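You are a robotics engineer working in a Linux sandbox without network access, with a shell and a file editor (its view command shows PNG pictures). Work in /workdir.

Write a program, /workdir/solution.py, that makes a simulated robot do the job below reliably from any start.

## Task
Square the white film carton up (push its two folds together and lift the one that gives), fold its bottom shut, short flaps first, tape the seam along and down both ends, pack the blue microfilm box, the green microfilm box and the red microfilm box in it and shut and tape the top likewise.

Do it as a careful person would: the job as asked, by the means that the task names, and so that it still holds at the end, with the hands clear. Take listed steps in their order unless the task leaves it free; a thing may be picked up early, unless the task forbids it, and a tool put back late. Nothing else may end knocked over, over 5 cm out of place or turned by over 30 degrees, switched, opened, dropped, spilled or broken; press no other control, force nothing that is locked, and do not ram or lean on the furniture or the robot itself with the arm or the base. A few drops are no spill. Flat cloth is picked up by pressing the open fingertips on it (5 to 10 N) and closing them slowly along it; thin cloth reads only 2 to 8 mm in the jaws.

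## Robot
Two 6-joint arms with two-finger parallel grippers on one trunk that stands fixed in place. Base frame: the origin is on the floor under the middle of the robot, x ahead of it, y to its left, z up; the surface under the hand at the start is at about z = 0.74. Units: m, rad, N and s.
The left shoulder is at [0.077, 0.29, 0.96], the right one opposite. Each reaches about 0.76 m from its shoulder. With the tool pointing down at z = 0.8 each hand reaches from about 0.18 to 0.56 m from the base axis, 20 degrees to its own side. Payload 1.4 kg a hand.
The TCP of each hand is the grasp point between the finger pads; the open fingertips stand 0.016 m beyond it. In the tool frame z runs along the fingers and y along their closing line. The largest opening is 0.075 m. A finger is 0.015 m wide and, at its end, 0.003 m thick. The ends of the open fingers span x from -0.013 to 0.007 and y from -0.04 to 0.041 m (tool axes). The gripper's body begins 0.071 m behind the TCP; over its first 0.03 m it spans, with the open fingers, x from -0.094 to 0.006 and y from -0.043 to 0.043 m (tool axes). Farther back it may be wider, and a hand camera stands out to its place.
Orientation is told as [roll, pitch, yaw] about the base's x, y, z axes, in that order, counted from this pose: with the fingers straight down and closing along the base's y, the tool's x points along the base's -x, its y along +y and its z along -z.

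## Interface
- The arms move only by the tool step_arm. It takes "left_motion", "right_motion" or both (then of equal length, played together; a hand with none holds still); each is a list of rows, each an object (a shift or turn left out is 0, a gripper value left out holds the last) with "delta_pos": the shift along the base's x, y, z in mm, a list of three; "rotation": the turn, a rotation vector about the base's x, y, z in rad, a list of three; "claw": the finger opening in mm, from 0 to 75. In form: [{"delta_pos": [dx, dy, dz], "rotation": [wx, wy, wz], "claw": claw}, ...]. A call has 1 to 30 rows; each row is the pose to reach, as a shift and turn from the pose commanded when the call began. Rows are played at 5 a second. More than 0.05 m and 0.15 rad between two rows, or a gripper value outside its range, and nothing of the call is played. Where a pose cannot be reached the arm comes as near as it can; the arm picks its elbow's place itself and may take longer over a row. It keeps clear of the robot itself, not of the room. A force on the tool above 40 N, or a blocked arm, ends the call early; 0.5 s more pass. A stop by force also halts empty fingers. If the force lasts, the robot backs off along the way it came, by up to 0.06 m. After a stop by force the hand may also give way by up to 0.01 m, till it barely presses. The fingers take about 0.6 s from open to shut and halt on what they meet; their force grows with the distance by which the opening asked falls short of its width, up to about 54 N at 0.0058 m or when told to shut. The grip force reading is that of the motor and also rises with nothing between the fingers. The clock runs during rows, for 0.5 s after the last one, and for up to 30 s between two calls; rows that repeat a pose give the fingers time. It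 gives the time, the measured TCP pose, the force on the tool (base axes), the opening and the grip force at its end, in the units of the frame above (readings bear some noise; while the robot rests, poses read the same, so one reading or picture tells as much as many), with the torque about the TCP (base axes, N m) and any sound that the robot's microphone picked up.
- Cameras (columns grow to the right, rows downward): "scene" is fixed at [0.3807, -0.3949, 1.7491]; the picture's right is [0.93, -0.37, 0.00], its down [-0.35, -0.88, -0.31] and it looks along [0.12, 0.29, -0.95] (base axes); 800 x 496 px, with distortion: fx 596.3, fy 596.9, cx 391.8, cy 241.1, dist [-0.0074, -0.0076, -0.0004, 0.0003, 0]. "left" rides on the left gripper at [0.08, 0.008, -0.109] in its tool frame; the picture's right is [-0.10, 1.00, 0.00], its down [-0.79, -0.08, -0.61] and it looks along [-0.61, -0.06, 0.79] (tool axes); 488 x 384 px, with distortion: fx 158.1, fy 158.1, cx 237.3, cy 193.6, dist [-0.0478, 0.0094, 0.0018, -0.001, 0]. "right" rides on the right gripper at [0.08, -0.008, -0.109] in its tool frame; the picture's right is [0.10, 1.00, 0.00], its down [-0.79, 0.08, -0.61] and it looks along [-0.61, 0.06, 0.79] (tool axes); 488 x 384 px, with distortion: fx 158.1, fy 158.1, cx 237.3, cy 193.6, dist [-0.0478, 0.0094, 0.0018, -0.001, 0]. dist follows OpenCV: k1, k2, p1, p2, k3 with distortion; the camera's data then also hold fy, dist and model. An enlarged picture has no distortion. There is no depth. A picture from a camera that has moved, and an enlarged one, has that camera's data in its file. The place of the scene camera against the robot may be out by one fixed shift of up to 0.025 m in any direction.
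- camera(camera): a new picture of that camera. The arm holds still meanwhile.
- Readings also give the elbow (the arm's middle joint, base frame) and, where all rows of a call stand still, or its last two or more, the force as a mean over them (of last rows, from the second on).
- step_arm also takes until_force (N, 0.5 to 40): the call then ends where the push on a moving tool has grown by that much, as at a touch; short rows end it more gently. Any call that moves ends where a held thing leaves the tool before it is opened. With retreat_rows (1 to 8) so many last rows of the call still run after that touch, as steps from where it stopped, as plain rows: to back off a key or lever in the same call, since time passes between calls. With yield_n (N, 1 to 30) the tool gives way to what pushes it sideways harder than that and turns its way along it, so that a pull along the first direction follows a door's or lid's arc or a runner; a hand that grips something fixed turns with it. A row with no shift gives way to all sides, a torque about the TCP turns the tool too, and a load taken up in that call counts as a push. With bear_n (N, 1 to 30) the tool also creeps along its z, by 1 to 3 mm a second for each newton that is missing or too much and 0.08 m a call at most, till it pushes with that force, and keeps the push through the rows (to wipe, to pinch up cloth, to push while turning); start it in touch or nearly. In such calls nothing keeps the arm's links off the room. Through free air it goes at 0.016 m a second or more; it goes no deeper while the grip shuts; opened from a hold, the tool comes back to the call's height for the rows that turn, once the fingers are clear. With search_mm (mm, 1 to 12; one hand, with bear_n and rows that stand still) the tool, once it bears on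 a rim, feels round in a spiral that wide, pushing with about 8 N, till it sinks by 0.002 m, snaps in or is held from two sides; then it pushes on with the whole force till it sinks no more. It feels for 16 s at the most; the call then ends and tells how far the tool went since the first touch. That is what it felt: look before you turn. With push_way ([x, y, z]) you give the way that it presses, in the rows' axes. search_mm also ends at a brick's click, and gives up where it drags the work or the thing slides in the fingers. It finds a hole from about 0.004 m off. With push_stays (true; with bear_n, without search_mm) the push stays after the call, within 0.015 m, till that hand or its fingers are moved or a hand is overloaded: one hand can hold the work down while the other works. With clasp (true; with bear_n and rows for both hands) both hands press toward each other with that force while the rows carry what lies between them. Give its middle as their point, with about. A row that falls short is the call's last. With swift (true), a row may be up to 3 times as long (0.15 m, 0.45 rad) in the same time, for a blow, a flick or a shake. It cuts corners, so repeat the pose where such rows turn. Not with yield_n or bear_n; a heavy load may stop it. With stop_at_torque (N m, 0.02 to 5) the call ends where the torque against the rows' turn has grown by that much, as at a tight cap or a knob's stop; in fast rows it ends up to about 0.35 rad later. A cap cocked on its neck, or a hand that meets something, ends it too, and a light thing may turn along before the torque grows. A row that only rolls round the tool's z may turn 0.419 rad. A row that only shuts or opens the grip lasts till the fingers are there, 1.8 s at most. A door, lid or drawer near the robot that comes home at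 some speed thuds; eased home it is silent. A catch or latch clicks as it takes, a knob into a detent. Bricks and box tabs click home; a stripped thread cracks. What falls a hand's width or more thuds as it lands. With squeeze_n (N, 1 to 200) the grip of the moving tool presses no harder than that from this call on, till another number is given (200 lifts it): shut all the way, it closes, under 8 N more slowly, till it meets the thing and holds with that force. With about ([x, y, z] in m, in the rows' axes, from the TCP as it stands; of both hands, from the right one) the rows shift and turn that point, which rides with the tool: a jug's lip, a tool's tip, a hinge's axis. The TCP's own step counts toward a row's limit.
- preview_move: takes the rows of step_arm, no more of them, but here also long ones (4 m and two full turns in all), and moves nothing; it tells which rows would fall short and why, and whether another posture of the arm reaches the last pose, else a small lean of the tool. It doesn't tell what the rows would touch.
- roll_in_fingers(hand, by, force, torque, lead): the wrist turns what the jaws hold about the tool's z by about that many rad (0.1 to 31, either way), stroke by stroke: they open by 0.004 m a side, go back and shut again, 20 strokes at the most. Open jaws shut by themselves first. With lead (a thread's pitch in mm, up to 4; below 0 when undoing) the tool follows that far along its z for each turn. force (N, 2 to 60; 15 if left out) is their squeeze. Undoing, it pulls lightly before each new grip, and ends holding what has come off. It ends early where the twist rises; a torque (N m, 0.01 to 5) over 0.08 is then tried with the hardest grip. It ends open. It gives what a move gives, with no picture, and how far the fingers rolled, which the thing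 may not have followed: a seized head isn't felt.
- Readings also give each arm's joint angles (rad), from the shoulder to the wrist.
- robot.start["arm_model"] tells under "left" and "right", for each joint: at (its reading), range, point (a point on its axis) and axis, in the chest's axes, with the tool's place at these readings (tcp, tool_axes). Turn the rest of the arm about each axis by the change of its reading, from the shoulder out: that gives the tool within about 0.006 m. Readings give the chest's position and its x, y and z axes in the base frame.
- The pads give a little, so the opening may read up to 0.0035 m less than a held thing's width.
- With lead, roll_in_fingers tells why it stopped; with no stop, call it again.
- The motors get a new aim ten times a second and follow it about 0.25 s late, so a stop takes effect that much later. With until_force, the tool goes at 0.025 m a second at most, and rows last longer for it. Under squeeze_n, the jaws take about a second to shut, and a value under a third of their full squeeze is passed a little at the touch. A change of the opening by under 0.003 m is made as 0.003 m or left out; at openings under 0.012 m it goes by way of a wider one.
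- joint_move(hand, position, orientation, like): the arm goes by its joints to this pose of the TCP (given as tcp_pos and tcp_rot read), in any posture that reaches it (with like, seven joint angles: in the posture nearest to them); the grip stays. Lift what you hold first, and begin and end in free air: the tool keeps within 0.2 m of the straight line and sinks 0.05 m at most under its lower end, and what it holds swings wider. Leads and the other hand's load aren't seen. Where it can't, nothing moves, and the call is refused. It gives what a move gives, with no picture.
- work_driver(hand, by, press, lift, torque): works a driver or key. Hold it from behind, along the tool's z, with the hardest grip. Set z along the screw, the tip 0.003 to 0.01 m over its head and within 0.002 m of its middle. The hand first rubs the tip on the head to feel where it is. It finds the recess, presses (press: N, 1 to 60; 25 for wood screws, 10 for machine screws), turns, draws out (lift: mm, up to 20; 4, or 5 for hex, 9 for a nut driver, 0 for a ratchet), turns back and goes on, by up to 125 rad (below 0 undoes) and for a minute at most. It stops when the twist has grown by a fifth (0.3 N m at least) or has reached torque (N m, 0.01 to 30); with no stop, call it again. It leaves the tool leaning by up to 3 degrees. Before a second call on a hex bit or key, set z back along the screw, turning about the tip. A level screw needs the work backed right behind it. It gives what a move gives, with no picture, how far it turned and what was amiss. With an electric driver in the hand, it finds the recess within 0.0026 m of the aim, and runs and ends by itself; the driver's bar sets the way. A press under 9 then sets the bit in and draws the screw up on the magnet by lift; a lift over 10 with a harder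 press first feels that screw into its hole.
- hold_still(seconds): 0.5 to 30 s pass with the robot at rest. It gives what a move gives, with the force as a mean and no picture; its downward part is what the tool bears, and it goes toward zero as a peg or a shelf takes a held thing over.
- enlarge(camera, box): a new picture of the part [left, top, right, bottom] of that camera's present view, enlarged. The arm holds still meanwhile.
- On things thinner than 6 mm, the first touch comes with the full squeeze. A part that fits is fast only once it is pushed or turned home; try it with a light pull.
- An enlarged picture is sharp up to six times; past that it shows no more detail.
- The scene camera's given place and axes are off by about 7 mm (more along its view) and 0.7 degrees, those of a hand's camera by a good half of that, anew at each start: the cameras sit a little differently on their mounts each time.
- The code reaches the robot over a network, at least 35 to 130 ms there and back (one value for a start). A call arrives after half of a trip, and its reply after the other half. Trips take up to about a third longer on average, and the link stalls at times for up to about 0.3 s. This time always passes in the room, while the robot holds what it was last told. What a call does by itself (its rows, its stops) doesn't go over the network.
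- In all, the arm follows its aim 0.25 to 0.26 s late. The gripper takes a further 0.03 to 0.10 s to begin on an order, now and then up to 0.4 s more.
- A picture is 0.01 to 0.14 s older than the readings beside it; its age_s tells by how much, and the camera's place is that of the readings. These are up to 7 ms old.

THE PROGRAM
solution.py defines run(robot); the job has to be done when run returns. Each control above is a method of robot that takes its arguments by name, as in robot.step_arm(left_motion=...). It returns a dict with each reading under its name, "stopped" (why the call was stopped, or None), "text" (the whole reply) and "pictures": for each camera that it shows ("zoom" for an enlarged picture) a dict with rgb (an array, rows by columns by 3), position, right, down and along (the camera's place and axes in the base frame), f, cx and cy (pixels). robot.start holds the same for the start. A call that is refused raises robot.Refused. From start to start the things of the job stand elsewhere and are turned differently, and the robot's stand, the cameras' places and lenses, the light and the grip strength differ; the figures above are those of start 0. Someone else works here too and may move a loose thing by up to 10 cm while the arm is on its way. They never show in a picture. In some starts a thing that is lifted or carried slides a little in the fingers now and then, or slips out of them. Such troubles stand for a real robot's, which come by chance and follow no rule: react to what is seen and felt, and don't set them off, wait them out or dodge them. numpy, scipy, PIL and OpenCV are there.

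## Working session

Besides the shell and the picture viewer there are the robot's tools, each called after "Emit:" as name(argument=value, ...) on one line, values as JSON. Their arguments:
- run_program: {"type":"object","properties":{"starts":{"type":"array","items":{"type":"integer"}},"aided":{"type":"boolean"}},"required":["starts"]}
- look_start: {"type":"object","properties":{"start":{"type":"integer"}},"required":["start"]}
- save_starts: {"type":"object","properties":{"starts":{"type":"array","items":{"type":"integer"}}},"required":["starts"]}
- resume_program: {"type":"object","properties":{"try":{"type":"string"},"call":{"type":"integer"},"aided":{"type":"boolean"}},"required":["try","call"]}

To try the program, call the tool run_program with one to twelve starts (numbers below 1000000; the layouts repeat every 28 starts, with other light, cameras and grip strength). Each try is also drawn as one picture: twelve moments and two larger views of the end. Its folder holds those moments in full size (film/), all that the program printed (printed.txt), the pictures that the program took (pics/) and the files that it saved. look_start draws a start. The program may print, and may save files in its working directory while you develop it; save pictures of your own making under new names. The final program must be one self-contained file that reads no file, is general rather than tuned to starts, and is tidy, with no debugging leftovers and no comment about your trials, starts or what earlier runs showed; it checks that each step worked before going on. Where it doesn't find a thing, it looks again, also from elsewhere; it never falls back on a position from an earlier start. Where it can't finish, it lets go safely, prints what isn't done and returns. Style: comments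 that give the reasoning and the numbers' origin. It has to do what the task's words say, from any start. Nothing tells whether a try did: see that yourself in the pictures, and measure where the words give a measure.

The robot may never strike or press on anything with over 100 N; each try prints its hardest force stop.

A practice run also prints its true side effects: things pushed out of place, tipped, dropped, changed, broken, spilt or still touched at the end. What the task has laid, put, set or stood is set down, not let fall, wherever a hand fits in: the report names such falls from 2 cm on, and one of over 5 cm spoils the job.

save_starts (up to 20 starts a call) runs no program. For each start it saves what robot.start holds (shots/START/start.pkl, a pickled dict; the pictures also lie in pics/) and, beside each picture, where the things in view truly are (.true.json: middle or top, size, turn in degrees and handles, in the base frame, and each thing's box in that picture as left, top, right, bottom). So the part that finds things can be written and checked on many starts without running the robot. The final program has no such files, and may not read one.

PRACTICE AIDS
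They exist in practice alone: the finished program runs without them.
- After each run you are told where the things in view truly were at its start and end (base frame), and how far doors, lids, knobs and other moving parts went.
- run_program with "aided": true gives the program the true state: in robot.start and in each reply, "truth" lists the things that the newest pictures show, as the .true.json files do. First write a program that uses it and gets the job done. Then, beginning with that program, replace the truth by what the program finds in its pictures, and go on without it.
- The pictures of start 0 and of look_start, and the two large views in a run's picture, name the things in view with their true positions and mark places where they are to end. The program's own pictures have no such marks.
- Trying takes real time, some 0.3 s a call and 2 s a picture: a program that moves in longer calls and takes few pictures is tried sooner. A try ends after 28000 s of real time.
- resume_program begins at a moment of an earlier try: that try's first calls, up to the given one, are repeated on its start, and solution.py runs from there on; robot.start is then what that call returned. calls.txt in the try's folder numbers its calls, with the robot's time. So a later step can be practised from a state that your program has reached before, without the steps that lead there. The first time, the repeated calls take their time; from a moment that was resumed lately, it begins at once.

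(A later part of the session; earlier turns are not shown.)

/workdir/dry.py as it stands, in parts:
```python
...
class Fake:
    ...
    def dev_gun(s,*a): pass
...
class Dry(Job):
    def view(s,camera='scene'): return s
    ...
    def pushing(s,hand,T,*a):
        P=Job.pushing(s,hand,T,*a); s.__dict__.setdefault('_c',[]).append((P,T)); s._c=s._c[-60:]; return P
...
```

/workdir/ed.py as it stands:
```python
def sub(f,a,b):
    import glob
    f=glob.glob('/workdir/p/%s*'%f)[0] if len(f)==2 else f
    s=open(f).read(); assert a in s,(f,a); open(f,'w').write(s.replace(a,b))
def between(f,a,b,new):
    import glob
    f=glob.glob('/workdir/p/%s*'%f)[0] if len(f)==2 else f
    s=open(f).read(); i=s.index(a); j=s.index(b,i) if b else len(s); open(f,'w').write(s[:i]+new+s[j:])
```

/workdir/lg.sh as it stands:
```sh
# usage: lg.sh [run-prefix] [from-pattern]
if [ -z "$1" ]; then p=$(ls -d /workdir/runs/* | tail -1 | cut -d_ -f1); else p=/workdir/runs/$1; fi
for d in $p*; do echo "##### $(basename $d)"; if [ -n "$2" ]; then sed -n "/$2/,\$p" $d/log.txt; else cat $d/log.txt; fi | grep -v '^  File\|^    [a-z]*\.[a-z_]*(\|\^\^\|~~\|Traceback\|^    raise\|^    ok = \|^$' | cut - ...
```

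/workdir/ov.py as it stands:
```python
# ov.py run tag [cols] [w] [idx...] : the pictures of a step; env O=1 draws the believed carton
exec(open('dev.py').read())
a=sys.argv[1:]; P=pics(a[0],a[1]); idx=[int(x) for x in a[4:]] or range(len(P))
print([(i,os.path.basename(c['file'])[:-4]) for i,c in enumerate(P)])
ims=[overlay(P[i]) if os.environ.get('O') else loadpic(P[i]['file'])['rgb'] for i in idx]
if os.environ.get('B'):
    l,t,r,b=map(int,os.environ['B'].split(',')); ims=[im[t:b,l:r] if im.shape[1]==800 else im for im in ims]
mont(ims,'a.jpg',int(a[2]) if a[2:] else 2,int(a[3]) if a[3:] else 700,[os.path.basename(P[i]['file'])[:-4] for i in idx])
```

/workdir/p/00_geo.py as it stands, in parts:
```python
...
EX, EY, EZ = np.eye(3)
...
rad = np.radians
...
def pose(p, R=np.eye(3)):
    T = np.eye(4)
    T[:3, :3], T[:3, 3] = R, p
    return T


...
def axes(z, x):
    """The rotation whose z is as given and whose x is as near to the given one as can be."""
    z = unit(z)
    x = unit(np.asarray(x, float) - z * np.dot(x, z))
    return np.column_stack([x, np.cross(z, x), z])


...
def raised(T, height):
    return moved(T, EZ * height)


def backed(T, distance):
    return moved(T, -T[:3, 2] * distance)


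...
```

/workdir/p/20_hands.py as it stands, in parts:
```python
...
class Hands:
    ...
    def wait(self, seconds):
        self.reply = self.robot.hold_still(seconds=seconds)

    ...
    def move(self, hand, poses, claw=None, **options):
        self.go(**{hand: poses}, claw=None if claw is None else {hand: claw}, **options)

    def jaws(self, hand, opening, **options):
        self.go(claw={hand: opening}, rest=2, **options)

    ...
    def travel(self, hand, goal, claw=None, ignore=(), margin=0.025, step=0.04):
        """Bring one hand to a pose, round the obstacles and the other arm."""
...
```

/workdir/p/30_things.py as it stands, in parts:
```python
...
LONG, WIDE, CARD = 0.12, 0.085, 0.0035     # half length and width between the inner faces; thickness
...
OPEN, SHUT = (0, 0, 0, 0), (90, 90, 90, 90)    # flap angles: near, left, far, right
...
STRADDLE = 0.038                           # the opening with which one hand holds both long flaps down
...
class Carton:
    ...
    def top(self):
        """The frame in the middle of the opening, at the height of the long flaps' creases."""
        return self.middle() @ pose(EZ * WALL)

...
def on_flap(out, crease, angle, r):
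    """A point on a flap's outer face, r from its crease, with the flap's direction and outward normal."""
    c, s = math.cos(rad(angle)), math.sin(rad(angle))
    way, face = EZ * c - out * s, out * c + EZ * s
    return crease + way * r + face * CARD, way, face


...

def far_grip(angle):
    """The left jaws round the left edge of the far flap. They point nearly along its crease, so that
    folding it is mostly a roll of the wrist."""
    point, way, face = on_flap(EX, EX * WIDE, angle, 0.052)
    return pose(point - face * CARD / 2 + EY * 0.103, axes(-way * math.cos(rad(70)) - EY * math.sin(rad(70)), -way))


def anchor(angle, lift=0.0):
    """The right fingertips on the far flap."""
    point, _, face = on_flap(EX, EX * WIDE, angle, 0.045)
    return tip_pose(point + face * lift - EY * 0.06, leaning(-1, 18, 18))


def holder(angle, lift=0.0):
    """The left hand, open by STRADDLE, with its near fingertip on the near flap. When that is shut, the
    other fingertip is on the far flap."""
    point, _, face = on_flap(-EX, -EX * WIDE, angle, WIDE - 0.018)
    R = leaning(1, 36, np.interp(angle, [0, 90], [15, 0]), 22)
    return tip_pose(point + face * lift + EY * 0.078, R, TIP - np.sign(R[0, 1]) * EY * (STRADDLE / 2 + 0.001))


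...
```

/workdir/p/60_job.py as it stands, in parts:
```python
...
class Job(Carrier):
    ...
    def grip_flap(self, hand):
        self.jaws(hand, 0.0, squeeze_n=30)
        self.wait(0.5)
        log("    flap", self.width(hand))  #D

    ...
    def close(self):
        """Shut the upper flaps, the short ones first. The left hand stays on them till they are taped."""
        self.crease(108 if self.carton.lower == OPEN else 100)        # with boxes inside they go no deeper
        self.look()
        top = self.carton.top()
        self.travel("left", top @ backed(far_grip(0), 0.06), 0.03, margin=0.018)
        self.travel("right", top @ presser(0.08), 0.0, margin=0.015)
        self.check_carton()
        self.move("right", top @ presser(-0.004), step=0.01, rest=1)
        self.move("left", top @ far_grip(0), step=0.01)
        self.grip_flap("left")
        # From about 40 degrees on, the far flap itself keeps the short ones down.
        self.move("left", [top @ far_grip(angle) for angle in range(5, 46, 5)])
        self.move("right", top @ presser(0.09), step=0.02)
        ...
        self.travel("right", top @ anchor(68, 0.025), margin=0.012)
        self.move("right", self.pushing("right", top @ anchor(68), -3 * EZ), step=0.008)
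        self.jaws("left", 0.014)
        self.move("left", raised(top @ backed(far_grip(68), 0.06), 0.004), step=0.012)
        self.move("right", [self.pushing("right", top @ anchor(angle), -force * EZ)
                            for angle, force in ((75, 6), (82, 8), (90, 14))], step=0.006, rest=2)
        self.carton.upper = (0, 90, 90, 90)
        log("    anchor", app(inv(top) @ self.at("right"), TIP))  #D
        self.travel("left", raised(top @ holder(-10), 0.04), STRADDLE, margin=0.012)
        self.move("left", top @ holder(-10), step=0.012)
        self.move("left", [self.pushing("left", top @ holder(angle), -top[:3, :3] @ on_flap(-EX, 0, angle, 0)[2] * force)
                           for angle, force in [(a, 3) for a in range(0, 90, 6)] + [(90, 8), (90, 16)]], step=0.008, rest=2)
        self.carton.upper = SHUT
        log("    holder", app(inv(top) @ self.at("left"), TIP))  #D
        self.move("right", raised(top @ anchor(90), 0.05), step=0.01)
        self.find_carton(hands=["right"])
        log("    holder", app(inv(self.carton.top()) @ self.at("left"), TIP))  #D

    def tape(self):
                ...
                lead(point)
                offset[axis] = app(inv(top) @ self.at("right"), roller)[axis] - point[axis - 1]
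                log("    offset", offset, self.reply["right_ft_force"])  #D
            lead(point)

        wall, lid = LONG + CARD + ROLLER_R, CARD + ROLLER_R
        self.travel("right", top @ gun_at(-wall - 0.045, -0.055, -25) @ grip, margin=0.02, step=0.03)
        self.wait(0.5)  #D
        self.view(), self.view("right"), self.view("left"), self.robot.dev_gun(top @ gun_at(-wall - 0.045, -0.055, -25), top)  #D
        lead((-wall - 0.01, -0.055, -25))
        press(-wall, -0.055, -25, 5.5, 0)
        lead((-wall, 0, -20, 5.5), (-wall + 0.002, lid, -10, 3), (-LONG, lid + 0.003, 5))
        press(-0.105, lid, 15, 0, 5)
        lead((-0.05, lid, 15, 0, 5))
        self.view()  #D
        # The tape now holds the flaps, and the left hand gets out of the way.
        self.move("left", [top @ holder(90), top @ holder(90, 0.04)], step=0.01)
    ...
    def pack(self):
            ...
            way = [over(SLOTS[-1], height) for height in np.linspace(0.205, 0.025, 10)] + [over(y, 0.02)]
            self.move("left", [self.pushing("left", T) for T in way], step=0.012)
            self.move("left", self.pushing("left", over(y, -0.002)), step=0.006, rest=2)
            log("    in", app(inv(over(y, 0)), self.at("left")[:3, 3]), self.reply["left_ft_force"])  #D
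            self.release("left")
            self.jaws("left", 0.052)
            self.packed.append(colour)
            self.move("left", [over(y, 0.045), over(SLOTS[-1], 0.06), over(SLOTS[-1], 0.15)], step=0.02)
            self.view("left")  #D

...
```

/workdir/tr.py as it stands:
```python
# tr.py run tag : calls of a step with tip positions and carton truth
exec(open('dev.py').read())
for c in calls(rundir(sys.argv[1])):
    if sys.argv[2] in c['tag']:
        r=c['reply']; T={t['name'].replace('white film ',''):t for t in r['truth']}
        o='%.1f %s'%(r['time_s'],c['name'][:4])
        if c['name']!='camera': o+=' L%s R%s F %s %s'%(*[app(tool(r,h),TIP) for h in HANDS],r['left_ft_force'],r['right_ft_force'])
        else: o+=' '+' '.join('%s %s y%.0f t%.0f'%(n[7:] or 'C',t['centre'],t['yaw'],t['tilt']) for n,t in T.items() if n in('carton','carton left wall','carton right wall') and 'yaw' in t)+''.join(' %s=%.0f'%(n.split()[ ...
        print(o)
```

View /workdir/runs/066_start0/film.png

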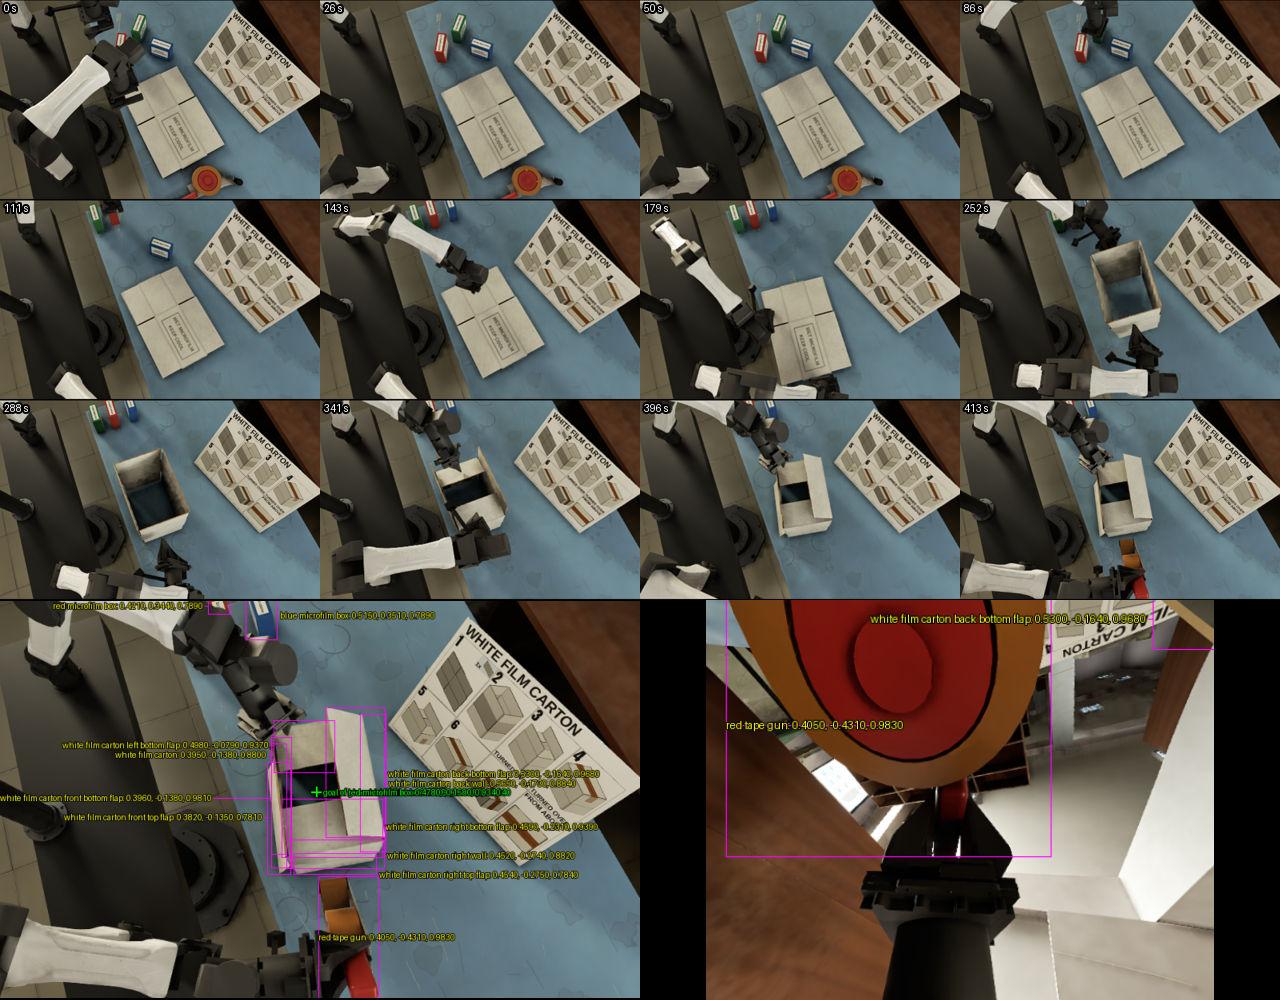

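```bash
cd /workdir && cat ed.py dry.py lay.py; grep -n "def flap_grip" -A12 src/*.py | head -60
```

```text
def sub(f,a,b):
    import glob
    f=glob.glob('/workdir/p/%s*'%f)[0] if len(f)==2 else f
    s=open(f).read(); assert a in s,(f,a); open(f,'w').write(s.replace(a,b))
def between(f,a,b,new):
    import glob
    f=glob.glob('/workdir/p/%s*'%f)[0] if len(f)==2 else f
    s=open(f).read(); i=s.index(a); j=s.index(b,i) if b else len(s); open(f,'w').write(s[:i]+new+s[j:])
# kinematic dry run with perfect perception: reach, clearance and planning for given layouts
exec(open('dev.py').read())
VERB=os.environ.get('V')
def log(*a):
    if VERB: print(*a)
class Refused(Exception): pass
class Fake:
    Refused=Refused
    def __init__(s,st):
        s.start=st; s.r={k:v for k,v in st.items() if k not in('pictures',)}; s.r.update(stopped=None,text=''); s.cmd={h:tool(st,h) for h in HANDS}; s.t=0; s.reset()
    def reset(s): s.m={h:(99,None) for h in HANDS}; s.g={}; s.aa=9
    def dev_gun(s,*a): pass
    def hold_still(s,seconds): s.t+=seconds; return s.r
    def step_arm(s,**k):
        j=s.job; room=j.room(); M={h:k[h+'_motion'] for h in HANDS if h+'_motion' in k}; base=dict(s.cmd); s.r=dict(s.r)
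        for i in range(len(next(iter(M.values())))):
            s.t+=0.2
            for h,rows in M.items():
                w=rows[i]; T=pose(base[h][:3,3]+np.array(w['delta_pos'])/1e3,cv2.Rodrigues(np.array(w['rotation']))[0]@base[h][:3,:3])
                d,a=apart(T,s.cmd[h]); assert d<0.05 and a<0.15,(d,a)
                s.cmd[h]=T; q=A[h].ik(T,-0.5)
                if q is None: raise Failed('unreachable %s %s'%(h,T[:3,3]))
                mm=np.minimum(q-A[h].lo,A[h].hi-q); s.m[h]=min(s.m[h],(round(np.degrees(mm.min())),int(mm.argmin())+1))
                if 'claw' in w: s.r[h+'_width']=max(w['claw']/1e3,getattr(j,'_w',0) if 'squeeze_n' in k else 0)
                s.r[h+'_tcp_pos']=T[:3,3]; s.r[h+'_tcp_rot']=Rotation.from_matrix(T[:3,:3]@DOWN).as_euler('xyz'); s.r[h+'_joint angles']=np.insert(q,2,0)
                B=A[h].balls(q,gripper_balls(s.r[h+'_width'])); n=len(gripper_balls(0))
                keep=np.r_[gripper_balls(0)[:,2]<-0.06,np.ones(len(B)-n,bool)]
                for nme,g in zip(room.names,room.gaps(B[keep])): key=h[0]+':'+nme.split()[0]; s.g[key]=min(s.g.get(key,9),g)
            Bs=[A[h].balls(np.array(s.r[h+'_joint angles'])[JOINTS],gripper_balls(0.02)) for h in HANDS]; s.aa=min(s.aa,ball_gap(*Bs))
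        s.t+=0.5; return s.r
class Dry(Job):
    def view(s,camera='scene'): return s
    def calibrate(s): pass
    def find_carton(s,*shapes,hands=HANDS):
        if shapes: s.carton=shapes[0]
        s.step_aside(np.vstack(carton_parts(s.carton)),hands)
    def check_carton(s): pass
    def check_boxes(s,v): pass
    def survey(s): s.step_aside()
    def take(s,name,choose): s._w=KINDS[name].width; Job.take(s,name,choose); s._w=0
    def catch_up(s,e): pass
    def pushing(s,hand,T,*a):
        P=Job.pushing(s,hand,T,*a); s.__dict__.setdefault('_c',[]).append((P,T)); s._c=s._c[-60:]; return P
    def at(s,hand):
        X=Job.at(s,hand)
        for P,T in s.__dict__.get('_c',[])[::-1]:
            if np.allclose(P,X,atol=1e-6): return T
        return X
    def check_tape(s): pass
    def measure_gun(s,*a): return 0.0
def spot(view,name,near=None): return near
LAY=pickle.load(open('layouts.pkl','rb'))
def dry(n,first=0,last=99,quiet=False):
    L=LAY[n]; r=Fake(start(n)); j=Dry(r); r.job=j; j.front,j.left_edge=float(os.environ.get('E',L['front'])),L['left']; j.leaflet=L['leaflet']; j.carton=Carton(L['carton'],square=FLAT); j.loose=dict(L['loose'])
    for k,(name,step) in enumerate(j.steps()):
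        if k>last: break
        r.reset(); t=time.time(); err=''
        try: step()
        except Failed as e: err='FAILED '+str(e)
        g={k:round(v*1e3) for k,v in r.g.items() if v<0.012}
        if k>=first and (not quiet or err or g or min(m[0] for m in r.m.values())<3): print(n,k,name[:22],'t=%.0f cpu=%.1f'%(r.t,time.time()-t),*[r.m[h] for h in HANDS],'arms %.0f'%(r.aa*1e3),g,err)
        if err: return j
    return j
if __name__=='__main__':
    for n in sys.argv[1].split(',') if sys.argv[1]!='all' else sorted(LAY): dry(int(n),*map(int,sys.argv[2:]))
# collect layouts from runs (belief after survey)
exec(open('dev.py').read())
LAY={}
for d in sorted(glob.glob('runs/*')):
    if os.path.exists(d+'/steps.pkl'):
        f=open(d+'/steps.pkl','rb')
        try:
            a=pickle.load(f); b=pickle.load(f)
        except EOFError: continue
        if a['step']==0:
            s=pickle.loads(b['snapshot']); LAY[int(d.split('start')[1])%28]=dict(front=s['front'],left=s['left_edge'],leaflet=s['leaflet'],carton=s['carton'][1]['place'],loose=s['loose'])
pickle.dump(LAY,open('layouts.pkl','wb')); print(sorted(LAY))
src/cl.py:14:def flap_grip(side,th,back=0,tilt=55,r=0.05,y=0.1,flip=-1,s=1):
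src/cl.py-15-    """side +1 far, -1 near; s = end from which the hand comes"""
src/cl.py-16-    th=rad(th); g=rad(tilt); d=EZ*np.cos(th)-side*EX*np.sin(th); n=side*EX*np.cos(th)+EZ*np.sin(th)
src/cl.py-17-    z=-d*np.cos(g)-s*EY*np.sin(g)
src/cl.py-18-    return backed(pose(side*EX*0.085+n*0.00175+d*r+EY*y*s,axes(z,flip*(d*np.sin(g)-s*EY*np.cos(g)))),back)
src/cl.py-19-def holder(h,y=0.09,lean=45,x=0.0,s=1,sg=1,pitch=0):
src/cl.py-20-    g=rad(lean); return tip_pose([x,y,h],rot(EY,-rad(pitch))@axes([0,-s*np.sin(g),-np.cos(g)],[0,sg*s,0]))
src/cl.py-21-def clasp(s,p,g=55,half=0.1235,cam=1,back=0):
src/cl.py-22-    """hand on side s (+1 left) with both fingertips on the end wall; p pitch (0 forward, 90 down)"""
src/cl.py-23-    p,g=rad(p),rad(g); z=np.array([np.cos(g)*np.cos(p),-s*np.sin(g),-np.cos(g)*np.sin(p)])
src/cl.py-24-    return tip_pose(s*EY*(half+back),axes(z,-cam*s*EY),(0.007 if cam>0 else -0.006,0,0.016))
```

```bash
cd /workdir && cat > /tmp/e.py <<'E'
from ed import *
between('30','def far_grip','def anchor','''def long_grip(side, angle):
    """The left jaws round the left edge of the far (+1) or near long flap. They point nearly along its
    crease, so that folding it is mostly a roll of the wrist."""
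    point, way, face = on_flap(side * EX, side * EX * WIDE, angle, 0.052)
    slant = rad(70 if side > 0 else 80)
    return pose(point - face * CARD / 2 + EY * 0.103, axes(-way * math.cos(slant) - EY * math.sin(slant), -way))


''')
sub('60','far_grip(','long_grip(1, ')
between('60','        self.travel("left", raised(top @ holder(-10)','        self.carton.upper = SHUT','''        # A fingertip can't fold a fresh long flap: it would shove the carton round instead.
        self.travel("left", top @ backed(long_grip(-1, 0), 0.06), 0.03, margin=0.012)
        self.move("left", top @ long_grip(-1, 0), step=0.01)
        self.grip_flap("left")
        self.move("left", [top @ long_grip(-1, angle) for angle in range(5, 76, 5)])
        self.wait(6)
        self.view()  #D
        self.move("left", [top @ long_grip(-1, angle) for angle in range(70, 44, -5)])
        self.jaws("left", 0.016)
        self.move("left", top @ backed(long_grip(-1, 45), 0.06), step=0.012)
        self.carton.upper = (42, 90, 90, 90)
        self.view()  #D
        self.travel("left", raised(top @ holder(25), 0.03), STRADDLE, margin=0.012)
        self.move("left", top @ holder(25), step=0.012)
        self.move("left", [self.pushing("left", top @ holder(angle), -top[:3, :3] @ on_flap(-EX, 0, angle, 0)[2] * force)
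                           for angle, force in [(a, 2) for a in range(36, 90, 6)] + [(90, 8), (90, 16)]], step=0.008, rest=2)
''')
sub('60','self.view(), self.view("right"), self.view("left"), self.robot.dev_gun','self.view(), self.robot.camera(camera="right"), self.robot.camera(camera="left"), self.robot.dev_gun')
sub('60','self.view("left")  #D','self.robot.camera(camera="left")  #D')
sub('dry.py',"    def dev_gun(s,*a): pass","    def dev_gun(s,*a): pass\n    def camera(s,**k): pass")
E
PYTHONPATH=. python3 /tmp/e.py && python3 dry.py 0,3 7 15
```

```text
0 7 folding the bottom shu t=304 cpu=1.4 (5, 4) (3, 4) arms 42 {'l:carton': -13, 'r:carton': -13} 
0 8 taping the bottom t=407 cpu=1.7 (14, 4) (5, 4) arms 23 {} 
0 9 laying it on its side t=431 cpu=0.5 (6, 4) (10, 4) arms 236 {} 
0 10 standing it upright t=446 cpu=0.2 (13, 6) (13, 5) arms 236 {} 
0 11 drawing it to the boxe t=464 cpu=0.5 (19, 6) (99, None) arms 267 {} 
0 12 packing the boxes t=549 cpu=1.6 (11, 4) (99, None) arms 301 {'l:carton': -1} 
0 13 drawing it back t=568 cpu=0.3 (3, 4) (99, None) arms 255 {} 
0 14 folding the top shut t=663 cpu=1.2 (8, 4) (3, 4) arms 42 {'l:carton': -11, 'r:carton': -13} 
0 15 taping the top t=767 cpu=1.6 (21, 4) (5, 4) arms 32 {} 
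3 7 folding the bottom shu t=310 cpu=1.4 (12, 5) (4, 4) arms 42 {'l:carton': -13, 'r:carton': -13} 
3 8 taping the bottom t=413 cpu=1.7 (14, 4) (5, 4) arms 23 {} 
3 9 laying it on its side t=441 cpu=0.5 (5, 4) (4, 4) arms 237 {} 
3 10 standing it upright t=462 cpu=0.3 (13, 6) (4, 4) arms 236 {} 
3 11 drawing it to the boxe t=480 cpu=0.5 (19, 6) (99, None) arms 298 {} 
3 12 packing the boxes t=565 cpu=1.7 (6, 4) (99, None) arms 338 {'l:carton': -1} 
3 13 drawing it back t=579 cpu=0.2 (21, 4) (99, None) arms 269 {} 
3 14 folding the top shut t=675 cpu=1.3 (13, 4) (4, 4) arms 42 {'l:carton': -11, 'r:carton': -13} 
3 15 taping the top t=780 cpu=1.6 (21, 4) (5, 4) arms 33 {} 
```

```bash
cd /workdir && RES="066_start0 7" OPT="{'until':8}" python3 mk.py
```

```text
resume 066_start0 call 135 folding the bottom shut 312.7 312.7
```

Emit:
resume_program(try="066_start0", call=135, aided=true)

```text
start 0: the program ran to its end; ended at 482 s after 74 calls; force stops 0; side effects: film tape gun is still touched; picture: runs/067_start0/film.png
truly, at the start (base frame, m): blue microfilm box middle [0.567, 0.081, 0.789], turned -43.0 degrees; white film carton inside top [0.431, -0.14, 0.828], turned -84.0 degrees; green microfilm box middle [0.513, 0.218, 0.789], turned -129.0 degrees; red microfilm box middle [0.404, 0.153, 0.789], turned 63.0 degrees; white film carton left bottom flap middle [0.382, -0.11, 0.749], turned to 0.0 degrees (shut 90.0, open 0.0); white film carton front bottom flap middle [0.382, -0.146, 0.742], turned to 0.0 degrees (shut 90.0, open 0.0); white film carton left wall middle [0.479, -0.1, 0.749], turned to 2.0 degrees (shut 90.0, open 0.0); white film carton back bottom flap middle [0.4, -0.314, 0.752], turned to 0.0 degrees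 (shut 90.0, open 0.0); white film carton back wall middle [0.5, -0.304, 0.752], turned to 178.0 degrees (shut 90.0, open 0.0); white film carton left top flap middle [0.576, -0.09, 0.749], turned to 0.0 degrees (shut 90.0, open 0.0); white film carton front top flap middle [0.583, -0.124, 0.742], turned to 0.0 degrees (shut 90.0, open 0.0); white film carton back top flap middle [0.601, -0.293, 0.752], turned to 0.0 degrees (shut 90.0, open 0.0)
truly, at the end (base frame, m): white film carton middle [0.358, -0.152, 0.884], turned -94.0 degrees; blue microfilm box middle [0.515, 0.351, 0.789], turned 86.0 degrees; white film carton inside top [0.444, -0.158, 0.936], turned -94.0 degrees; green microfilm box middle [0.343, 0.347, 0.789], turned -92.0 degrees; red microfilm box middle [0.421, 0.344, 0.789], turned 86.0 degrees; red tape gun middle [0.438, 0.104, 1.008], turned -94.0 degrees; white film carton left bottom flap middle [0.452, -0.076, 0.939], turned to 89.5 degrees (shut 90.0, open 0.0); white film carton front bottom flap middle [0.401, -0.155, 0.944], turned to 88.1 degrees (shut 90.0, open 0.0); white film carton left wall middle [0.453, -0.033, 0.884], turned to 92.1 degrees (shut 90.0, open 0.0); white film carton back bottom flap middle [0.497, -0.155, 0.968], turned to 53.4 degrees (shut 90.0, open 0.0); white film carton right bottom flap middle [0.437, -0.233, 0.938], turned to 89.7 degrees (shut 90.0, open 0.0); white film carton left top flap middle [0.453, -0.033, 0.787], turned to 0.0 degrees (shut 90.0, open 0.0); white film carton back wall middle [0.531, -0.157, 0.884], turned to 87.9 degrees (shut 90.0, open 0.0); white film carton front top flap middle [0.358, -0.152, 0.783], turned to 0.6 degrees (shut 90.0, open 0.0); white film carton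 right wall middle [0.436, -0.276, 0.884], turned to 92.1 degrees (shut 90.0, open 0.0); white film carton right top flap middle [0.436, -0.276, 0.787], turned to -0.0 degrees (shut 90.0, open 0.0)
truly, parts that move: white film carton left bottom flap turns from 90 (shut) to 0 (open) degrees: 0 at the start, 0 to 109.4 on the way, 89.5 at the end; white film carton front bottom flap turns from 90 (shut) to 0 (open) degrees: 0 at the start, -0.9 to 90.3 on the way, 88.1 at the end; white film carton left wall turns from 90 (shut) to 0 (open) degrees: 2 at the start, 2 to 98.2 on the way, 92.1 at the end; white film carton back bottom flap turns from 90 (shut) to 0 (open) degrees: 0 at the start, 0 to 90.3 on the way, 53.4 at the end; white film carton back wall turns from 90 (shut) to 0 (open) degrees: 178 at the start, 81.8 to 178 on the way, 87.9 at the end; white film carton left top flap turns from 90 (shut) to 0 (open) degrees: 0 at the start, 0 to 0 on the way, 0 at the end; white film carton front top flap turns from 90 (shut) to 0 (open) degrees: 0 at the start, -5.3 to 1.8 on the way, 0.6 at the end; white film carton back top flap turns from 90 (shut) to 0 (open) degrees: 0 at the start, 0 to 6.6 on the way, 6.6 at the end
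FAIL 8 taping the bottom <run_path>.Failed: a move was cut short: out of reach
```

```bash
cd /workdir && sh lg.sh && python3 tr.py 067 "" | cut -c1-200 | tail -62; grep -B3 -A12 Traceback runs/067*/log.txt | grep "line"; B=200,0,640,400 python3 ov.py 067 "" 3 440 3 4 5 6 7 8 9 10 11 12
```

```text
##### 067_start0
== 7 folding the bottom shut t=313 cpu=0
    check 0.0 0.0 0
    carton [ 0.425 -0.143  0.007] 90.0 True 0.79 0.0
    check 0.002 0.01 287
    flap 0.0028
    anchor [ 0.044 -0.063  0.005]
    flap 0.0028
    holder [-0.01   0.087  0.004]
    carton [ 0.432 -0.151 -0.043] 90.0 True 0.87 0.0
    holder [-0.02   0.093  0.005]
    C [0.35, -0.148, 0.884] yaw -92.0 tilt 90 bab=89 bat=7 frb=90 frt=-3 leb=90 lew=91 rib=90 | b [0.515, 0.351, 0.789] 86 | g [0.343, 0.347, 0.789] -92 | r [0.421, 0.344, 0.789] 86 | G [0.36, -0.655, 0.769] 35
== 8 taping the bottom t=417 cpu=2
    take gun [ 0.36  -0.66   0.611] [ 0.356 -0.661  0.625]
    width 0.0217
    gun true-believed [-0.001  0.001 -0.007] {'name': 'red tape gun', 'centre': [0.419, -0.435, 0.986], 'size': [0.307, 0.125, 0.058], 'yaw': 90.0, 'tilt': 89, 'foot_top_z': [0.821, 1.152], 'handles': [[0.419, -0.462, 1.077]]}
      438.1 heard: rip
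    offset [0.    0.001 0.   ] [-3.5, -2.0, -4.6]
    offset [0.    0.001 0.   ] [-0.2, -6.0, -5.3]
      446.6 heard: rip
    offset [0.    0.001 0.002] [0.6, -1.7, 2.6]
    offset [0.    0.001 0.002] [-2.7, -1.0, -1.5]
      467.4 heard: snap
<run_path>.Failed: a move was cut short: out of reach
    C [0.358, -0.152, 0.884] yaw -94.0 tilt 90 bab=53 bat=7 frb=88 leb=90 lew=92 rib=90 | b [0.515, 0.351, 0.789] 86 | g [0.343, 0.347, 0.789] -92 | r [0.421, 0.344, 0.789] 86 | G [0.438, 0.104, 1.008] -94 TILT 88
354.8 came C [0.342, -0.143, 0.884] y-88 t90 leb=66 lew=88 rib=64 baw=92 riw=88
357.5 step L[0.512 0.001 1.007] R[ 0.391 -0.07   0.946] F [-0.3, -0.3, 0.0] [0.3, 1.2, 4.8]
359.6 step L[ 0.511 -0.054  0.989] R[ 0.391 -0.07   0.946] F [9.1, -2.6, 0.3] [-0.8, 0.8, 4.7]
362.3 step L[ 0.509 -0.054  0.989] R[ 0.393 -0.07   0.946] F [-0.6, 0.3, 0.5] [-1.2, -1.0, 4.5]
363.4 hold L[ 0.509 -0.054  0.989] R[ 0.393 -0.07   0.946] F [-0.3, 0.3, -0.3] [-0.7, 1.1, 4.6]
365.7 step L[ 0.481 -0.054  0.98 ] R[ 0.392 -0.07   0.947] F [4.8, -2.1, 2.0] [-2.3, 0.8, 3.3]
367.3 step L[ 0.481 -0.054  0.98 ] R[ 0.39  -0.073  1.036] F [4.1, -2.4, 1.3] [-4.6, 0.4, -2.7]
368.9 step L[ 0.468 -0.056  0.967] R[ 0.39  -0.073  1.036] F [3.4, -1.4, -0.1] [-1.2, 0.5, -1.3]
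370.5 step L[ 0.468 -0.055  0.967] R[ 0.477 -0.203  0.984] F [2.4, 0.1, 2.3] [-3.3, 1.6, -0.7]
371.8 step L[ 0.468 -0.055  0.966] R[ 0.47  -0.204  0.963] F [1.2, 0.4, 0.8] [1.5, -2.4, 8.5]
373.0 step L[ 0.469 -0.055  0.965] R[ 0.471 -0.204  0.963] F [-2.5, 1.5, 2.0] [0.7, -1.3, 7.7]
374.7 step L[0.448 0.001 0.972] R[ 0.471 -0.204  0.963] F [3.1, -3.0, -3.0] [0.2, -1.9, 7.5]
377.1 step L[0.448 0.001 0.971] R[ 0.469 -0.205  0.946] F [1.6, -2.4, -1.4] [-1.7, -1.2, 18.0]
379.9 step L[0.338 0.002 1.   ] R[ 0.469 -0.205  0.946] F [2.1, -1.7, -2.1] [-0.7, -2.1, 17.5]
381.8 step L[ 0.337 -0.056  0.99 ] R[ 0.469 -0.205  0.946] F [-2.8, 2.9, -0.7] [-1.3, -0.8, 18.1]
384.5 step L[ 0.334 -0.057  0.99 ] R[ 0.471 -0.205  0.946] F [-0.2, 0.9, 0.0] [-1.8, -0.8, 17.3]
385.6 hold L[ 0.334 -0.057  0.99 ] R[ 0.471 -0.205  0.946] F [-0.6, 1.8, -0.3] [-1.0, -0.5, 15.8]
389.1 step L[ 0.377 -0.054  0.962] R[ 0.476 -0.205  0.946] F [-4.1, -2.4, 6.3] [1.0, 0.1, 12.3]
395.6 hold L[ 0.377 -0.054  0.962] R[ 0.476 -0.205  0.946] F [-3.6, -1.9, 4.7] [0.6, 0.5, 12.6]
395.6 came C [0.347, -0.149, 0.884] y-92 t90 rib=90 leb=90 bab=90 lew=91 frb=72 baw=89 riw=91
397.6 step L[ 0.368 -0.055  0.978] R[ 0.475 -0.205  0.946] F [3.2, -0.5, 1.7] [0.4, -0.5, 14.3]
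398.9 step L[ 0.371 -0.055  0.977] R[ 0.475 -0.205  0.946] F [2.9, -1.3, -1.0] [1.6, 0.0, 13.9]
400.5 step L[0.38  0.003 0.984] R[ 0.475 -0.205  0.946] F [0.6, -0.8, -1.2] [0.7, -1.4, 14.5]
400.5 came C [0.346, -0.148, 0.884] y-92 t90 rib=90 bab=90 leb=90 baw=89 riw=91 lew=91 frb=41
405.2 step L[ 0.384 -0.057  1.037] R[ 0.474 -0.205  0.946] F [4.1, -4.1, 3.2] [1.0, -0.1, 13.8]
406.4 step L[ 0.387 -0.058  1.01 ] R[ 0.474 -0.205  0.946] F [1.6, -1.0, 2.0] [0.5, -0.1, 15.2]
410.8 step L[ 0.415 -0.056  0.945] R[ 0.475 -0.205  0.946] F [-4.2, 5.5, 23.1] [1.3, -0.3, 12.5]
412.9 step L[ 0.416 -0.057  0.946] R[ 0.466 -0.202  0.994] F [-3.3, 4.2, 23.1] [-0.9, 0.1, -2.8]
417.1 step L[ 0.416 -0.057  0.946] R[ 0.216 -0.456  1.002] F [-3.1, 4.7, 22.9] [1.0, -0.3, -1.3]
417.1 came C [0.35, -0.148, 0.884] y-92 t90 leb=90 lew=91 frb=90 bab=89 baw=89 rib=90 frt=-3 riw=91
421.4 step L[ 0.417 -0.057  0.946] R[ 0.327 -0.703  0.809] F [-3.5, 4.5, 22.8] [-5.6, 9.4, -0.3]
421.4 came C [0.35, -0.148, 0.884] y-92 t90 leb=90 lew=91 frb=90 bab=89 baw=89 rib=90 frt=-3 riw=91
423.7 step L[ 0.417 -0.057  0.946] R[ 0.326 -0.704  0.747] F [-3.0, 3.1, 23.8] [0.0, -0.3, 0.0]
425.3 step L[ 0.417 -0.057  0.946] R[ 0.326 -0.705  0.747] F [-4.2, 4.2, 23.7] [1.9, -3.8, 1.9]
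426.3 hold L[ 0.417 -0.057  0.946] R[ 0.326 -0.705  0.747] F [-3.5, 4.8, 23.3] [2.5, -3.1, 2.2]
428.1 step L[ 0.417 -0.057  0.946] R[ 0.327 -0.706  0.774] F [-2.2, 4.2, 22.1] [-1.7, 2.8, -4.5]
433.1 step L[ 0.417 -0.057  0.946] R[ 0.444 -0.443  1.043] F [-2.1, 4.0, 23.7] [2.1, -0.7, -2.2]
434.1 hold L[ 0.417 -0.057  0.946] R[ 0.444 -0.443  1.044] F [-2.2, 4.7, 23.3] [1.5, -0.4, -2.4]
434.1 came C [0.351, -0.148, 0.884] y-92 t90 leb=90 lew=91 frb=90 bab=89 baw=89 rib=90 frt=-3 riw=91
434.1 came C [0.351, -0.148, 0.884] y-92 t90 leb=90 lew=91 frb=90 bab=89 baw=89 rib=90 frt=-3 riw=91
434.1 came C [0.351, -0.148, 0.884] y-92 t90 leb=90 lew=91 frb=90 bab=89 baw=89 rib=90 frt=-3 riw=91
436.3 step L[ 0.417 -0.057  0.946] R[ 0.445 -0.408  1.045] F [-2.6, 2.7, 22.8] [2.8, -2.6, -5.1]
438.1 step L[ 0.417 -0.057  0.946] R[ 0.445 -0.397  1.044] F [-2.9, 4.5, 24.1] [-3.5, -2.0, -4.6]
439.0 step L[ 0.417 -0.057  0.946] R[ 0.446 -0.396  1.045] F [-3.1, 4.0, 24.0] [-0.2, -6.0, -5.3]
440.0 step L[ 0.417 -0.057  0.946] R[ 0.446 -0.396  1.045] F [-2.8, 3.7, 23.5] [-0.7, -6.3, -5.0]
446.6 step L[ 0.417 -0.057  0.946] R[ 0.451 -0.285  1.156] F [-2.3, 4.1, 23.6] [-4.3, -2.2, -7.1]
447.3 step L[ 0.417 -0.057  0.946] R[ 0.451 -0.285  1.156] F [-2.6, 4.4, 23.9] [-1.2, -1.0, -5.5]
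450.1 step L[ 0.419 -0.057  0.946] R[ 0.453 -0.24   1.152] F [-2.4, 4.8, 23.2] [0.6, -1.7, 2.6]
451.0 step L[ 0.419 -0.057  0.946] R[ 0.452 -0.24   1.152] F [-2.4, 5.1, 23.1] [-2.7, -1.0, -1.5]
452.0 step L[ 0.419 -0.057  0.946] R[ 0.453 -0.24   1.152] F [-1.8, 4.8, 23.5] [-2.1, -1.1, -1.6]
454.7 step L[ 0.42  -0.057  0.947] R[ 0.454 -0.185  1.152] F [-2.3, 5.3, 22.7] [-2.0, -3.1, -1.6]
454.7 came C [0.354, -0.149, 0.884] y-92 t90 leb=90 lew=91 frb=90 bab=88 baw=89 rib=90 frt=-5 riw=91
457.2 step L[ 0.435 -0.066  0.986] R[ 0.454 -0.185  1.153] F [-5.3, 5.3, -3.2] [-1.3, -1.1, -0.1]
460.8 step L[0.302 0.398 0.985] R[ 0.454 -0.185  1.153] F [3.9, 1.7, 2.2] [-2.1, -2.1, 0.7]
467.4 step L[0.301 0.399 0.985] R[ 0.462 -0.014  1.143] F [2.0, 0.1, 1.1] [2.8, 1.1, 3.9]
474.1 step L[0.301 0.399 0.985] R[0.468 0.125 1.043] F [1.1, 0.5, -0.2] [-3.5, -9.6, 0.4]
476.6 step L[0.301 0.399 0.985] R[0.468 0.151 0.999] F [1.3, -0.1, 0.0] [-1.7, -5.0, 0.5]
476.6 came C [0.358, -0.152, 0.884] y-94 t90 lew=92 leb=89 bab=53 frb=87 baw=88 rib=90 riw=92
481.8 step L[ 0.387 -0.016  1.072] R[0.469 0.151 0.998] F [-1.6, 1.4, -1.0] [0.1, 1.2, -0.5]
481.8 came C [0.358, -0.152, 0.884] y-94 t90 leb=90 frb=88 lew=92 bab=53 rib=90 baw=88 riw=92
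481.8 came C [0.358, -0.152, 0.884] y-94 t90 leb=90 frb=88 lew=92 bab=53 rib=90 baw=88 riw=92
481.8 came C [0.358, -0.152, 0.884] y-94 t90 leb=90 frb=88 lew=92 bab=53 rib=90 baw=88 riw=92
  File "solution.py", line 1619, in run
  File "solution.py", line 1491, in tape
  File "solution.py", line 399, in travel
  File "solution.py", line 339, in move
[(0, '174_scene'), (1, '181_scene'), (2, '184_scene'), (3, '205_scene'), (4, '209_scene'), (5, '215_scene'), (6, '217_right'), (7, '224_scene'), (8, '225_right'), (9, '226_left'), (10, '237_scene'), (11, '243_scene'), (12, '245_scene'), (13, '246_left'), (14, '247_right')]
```

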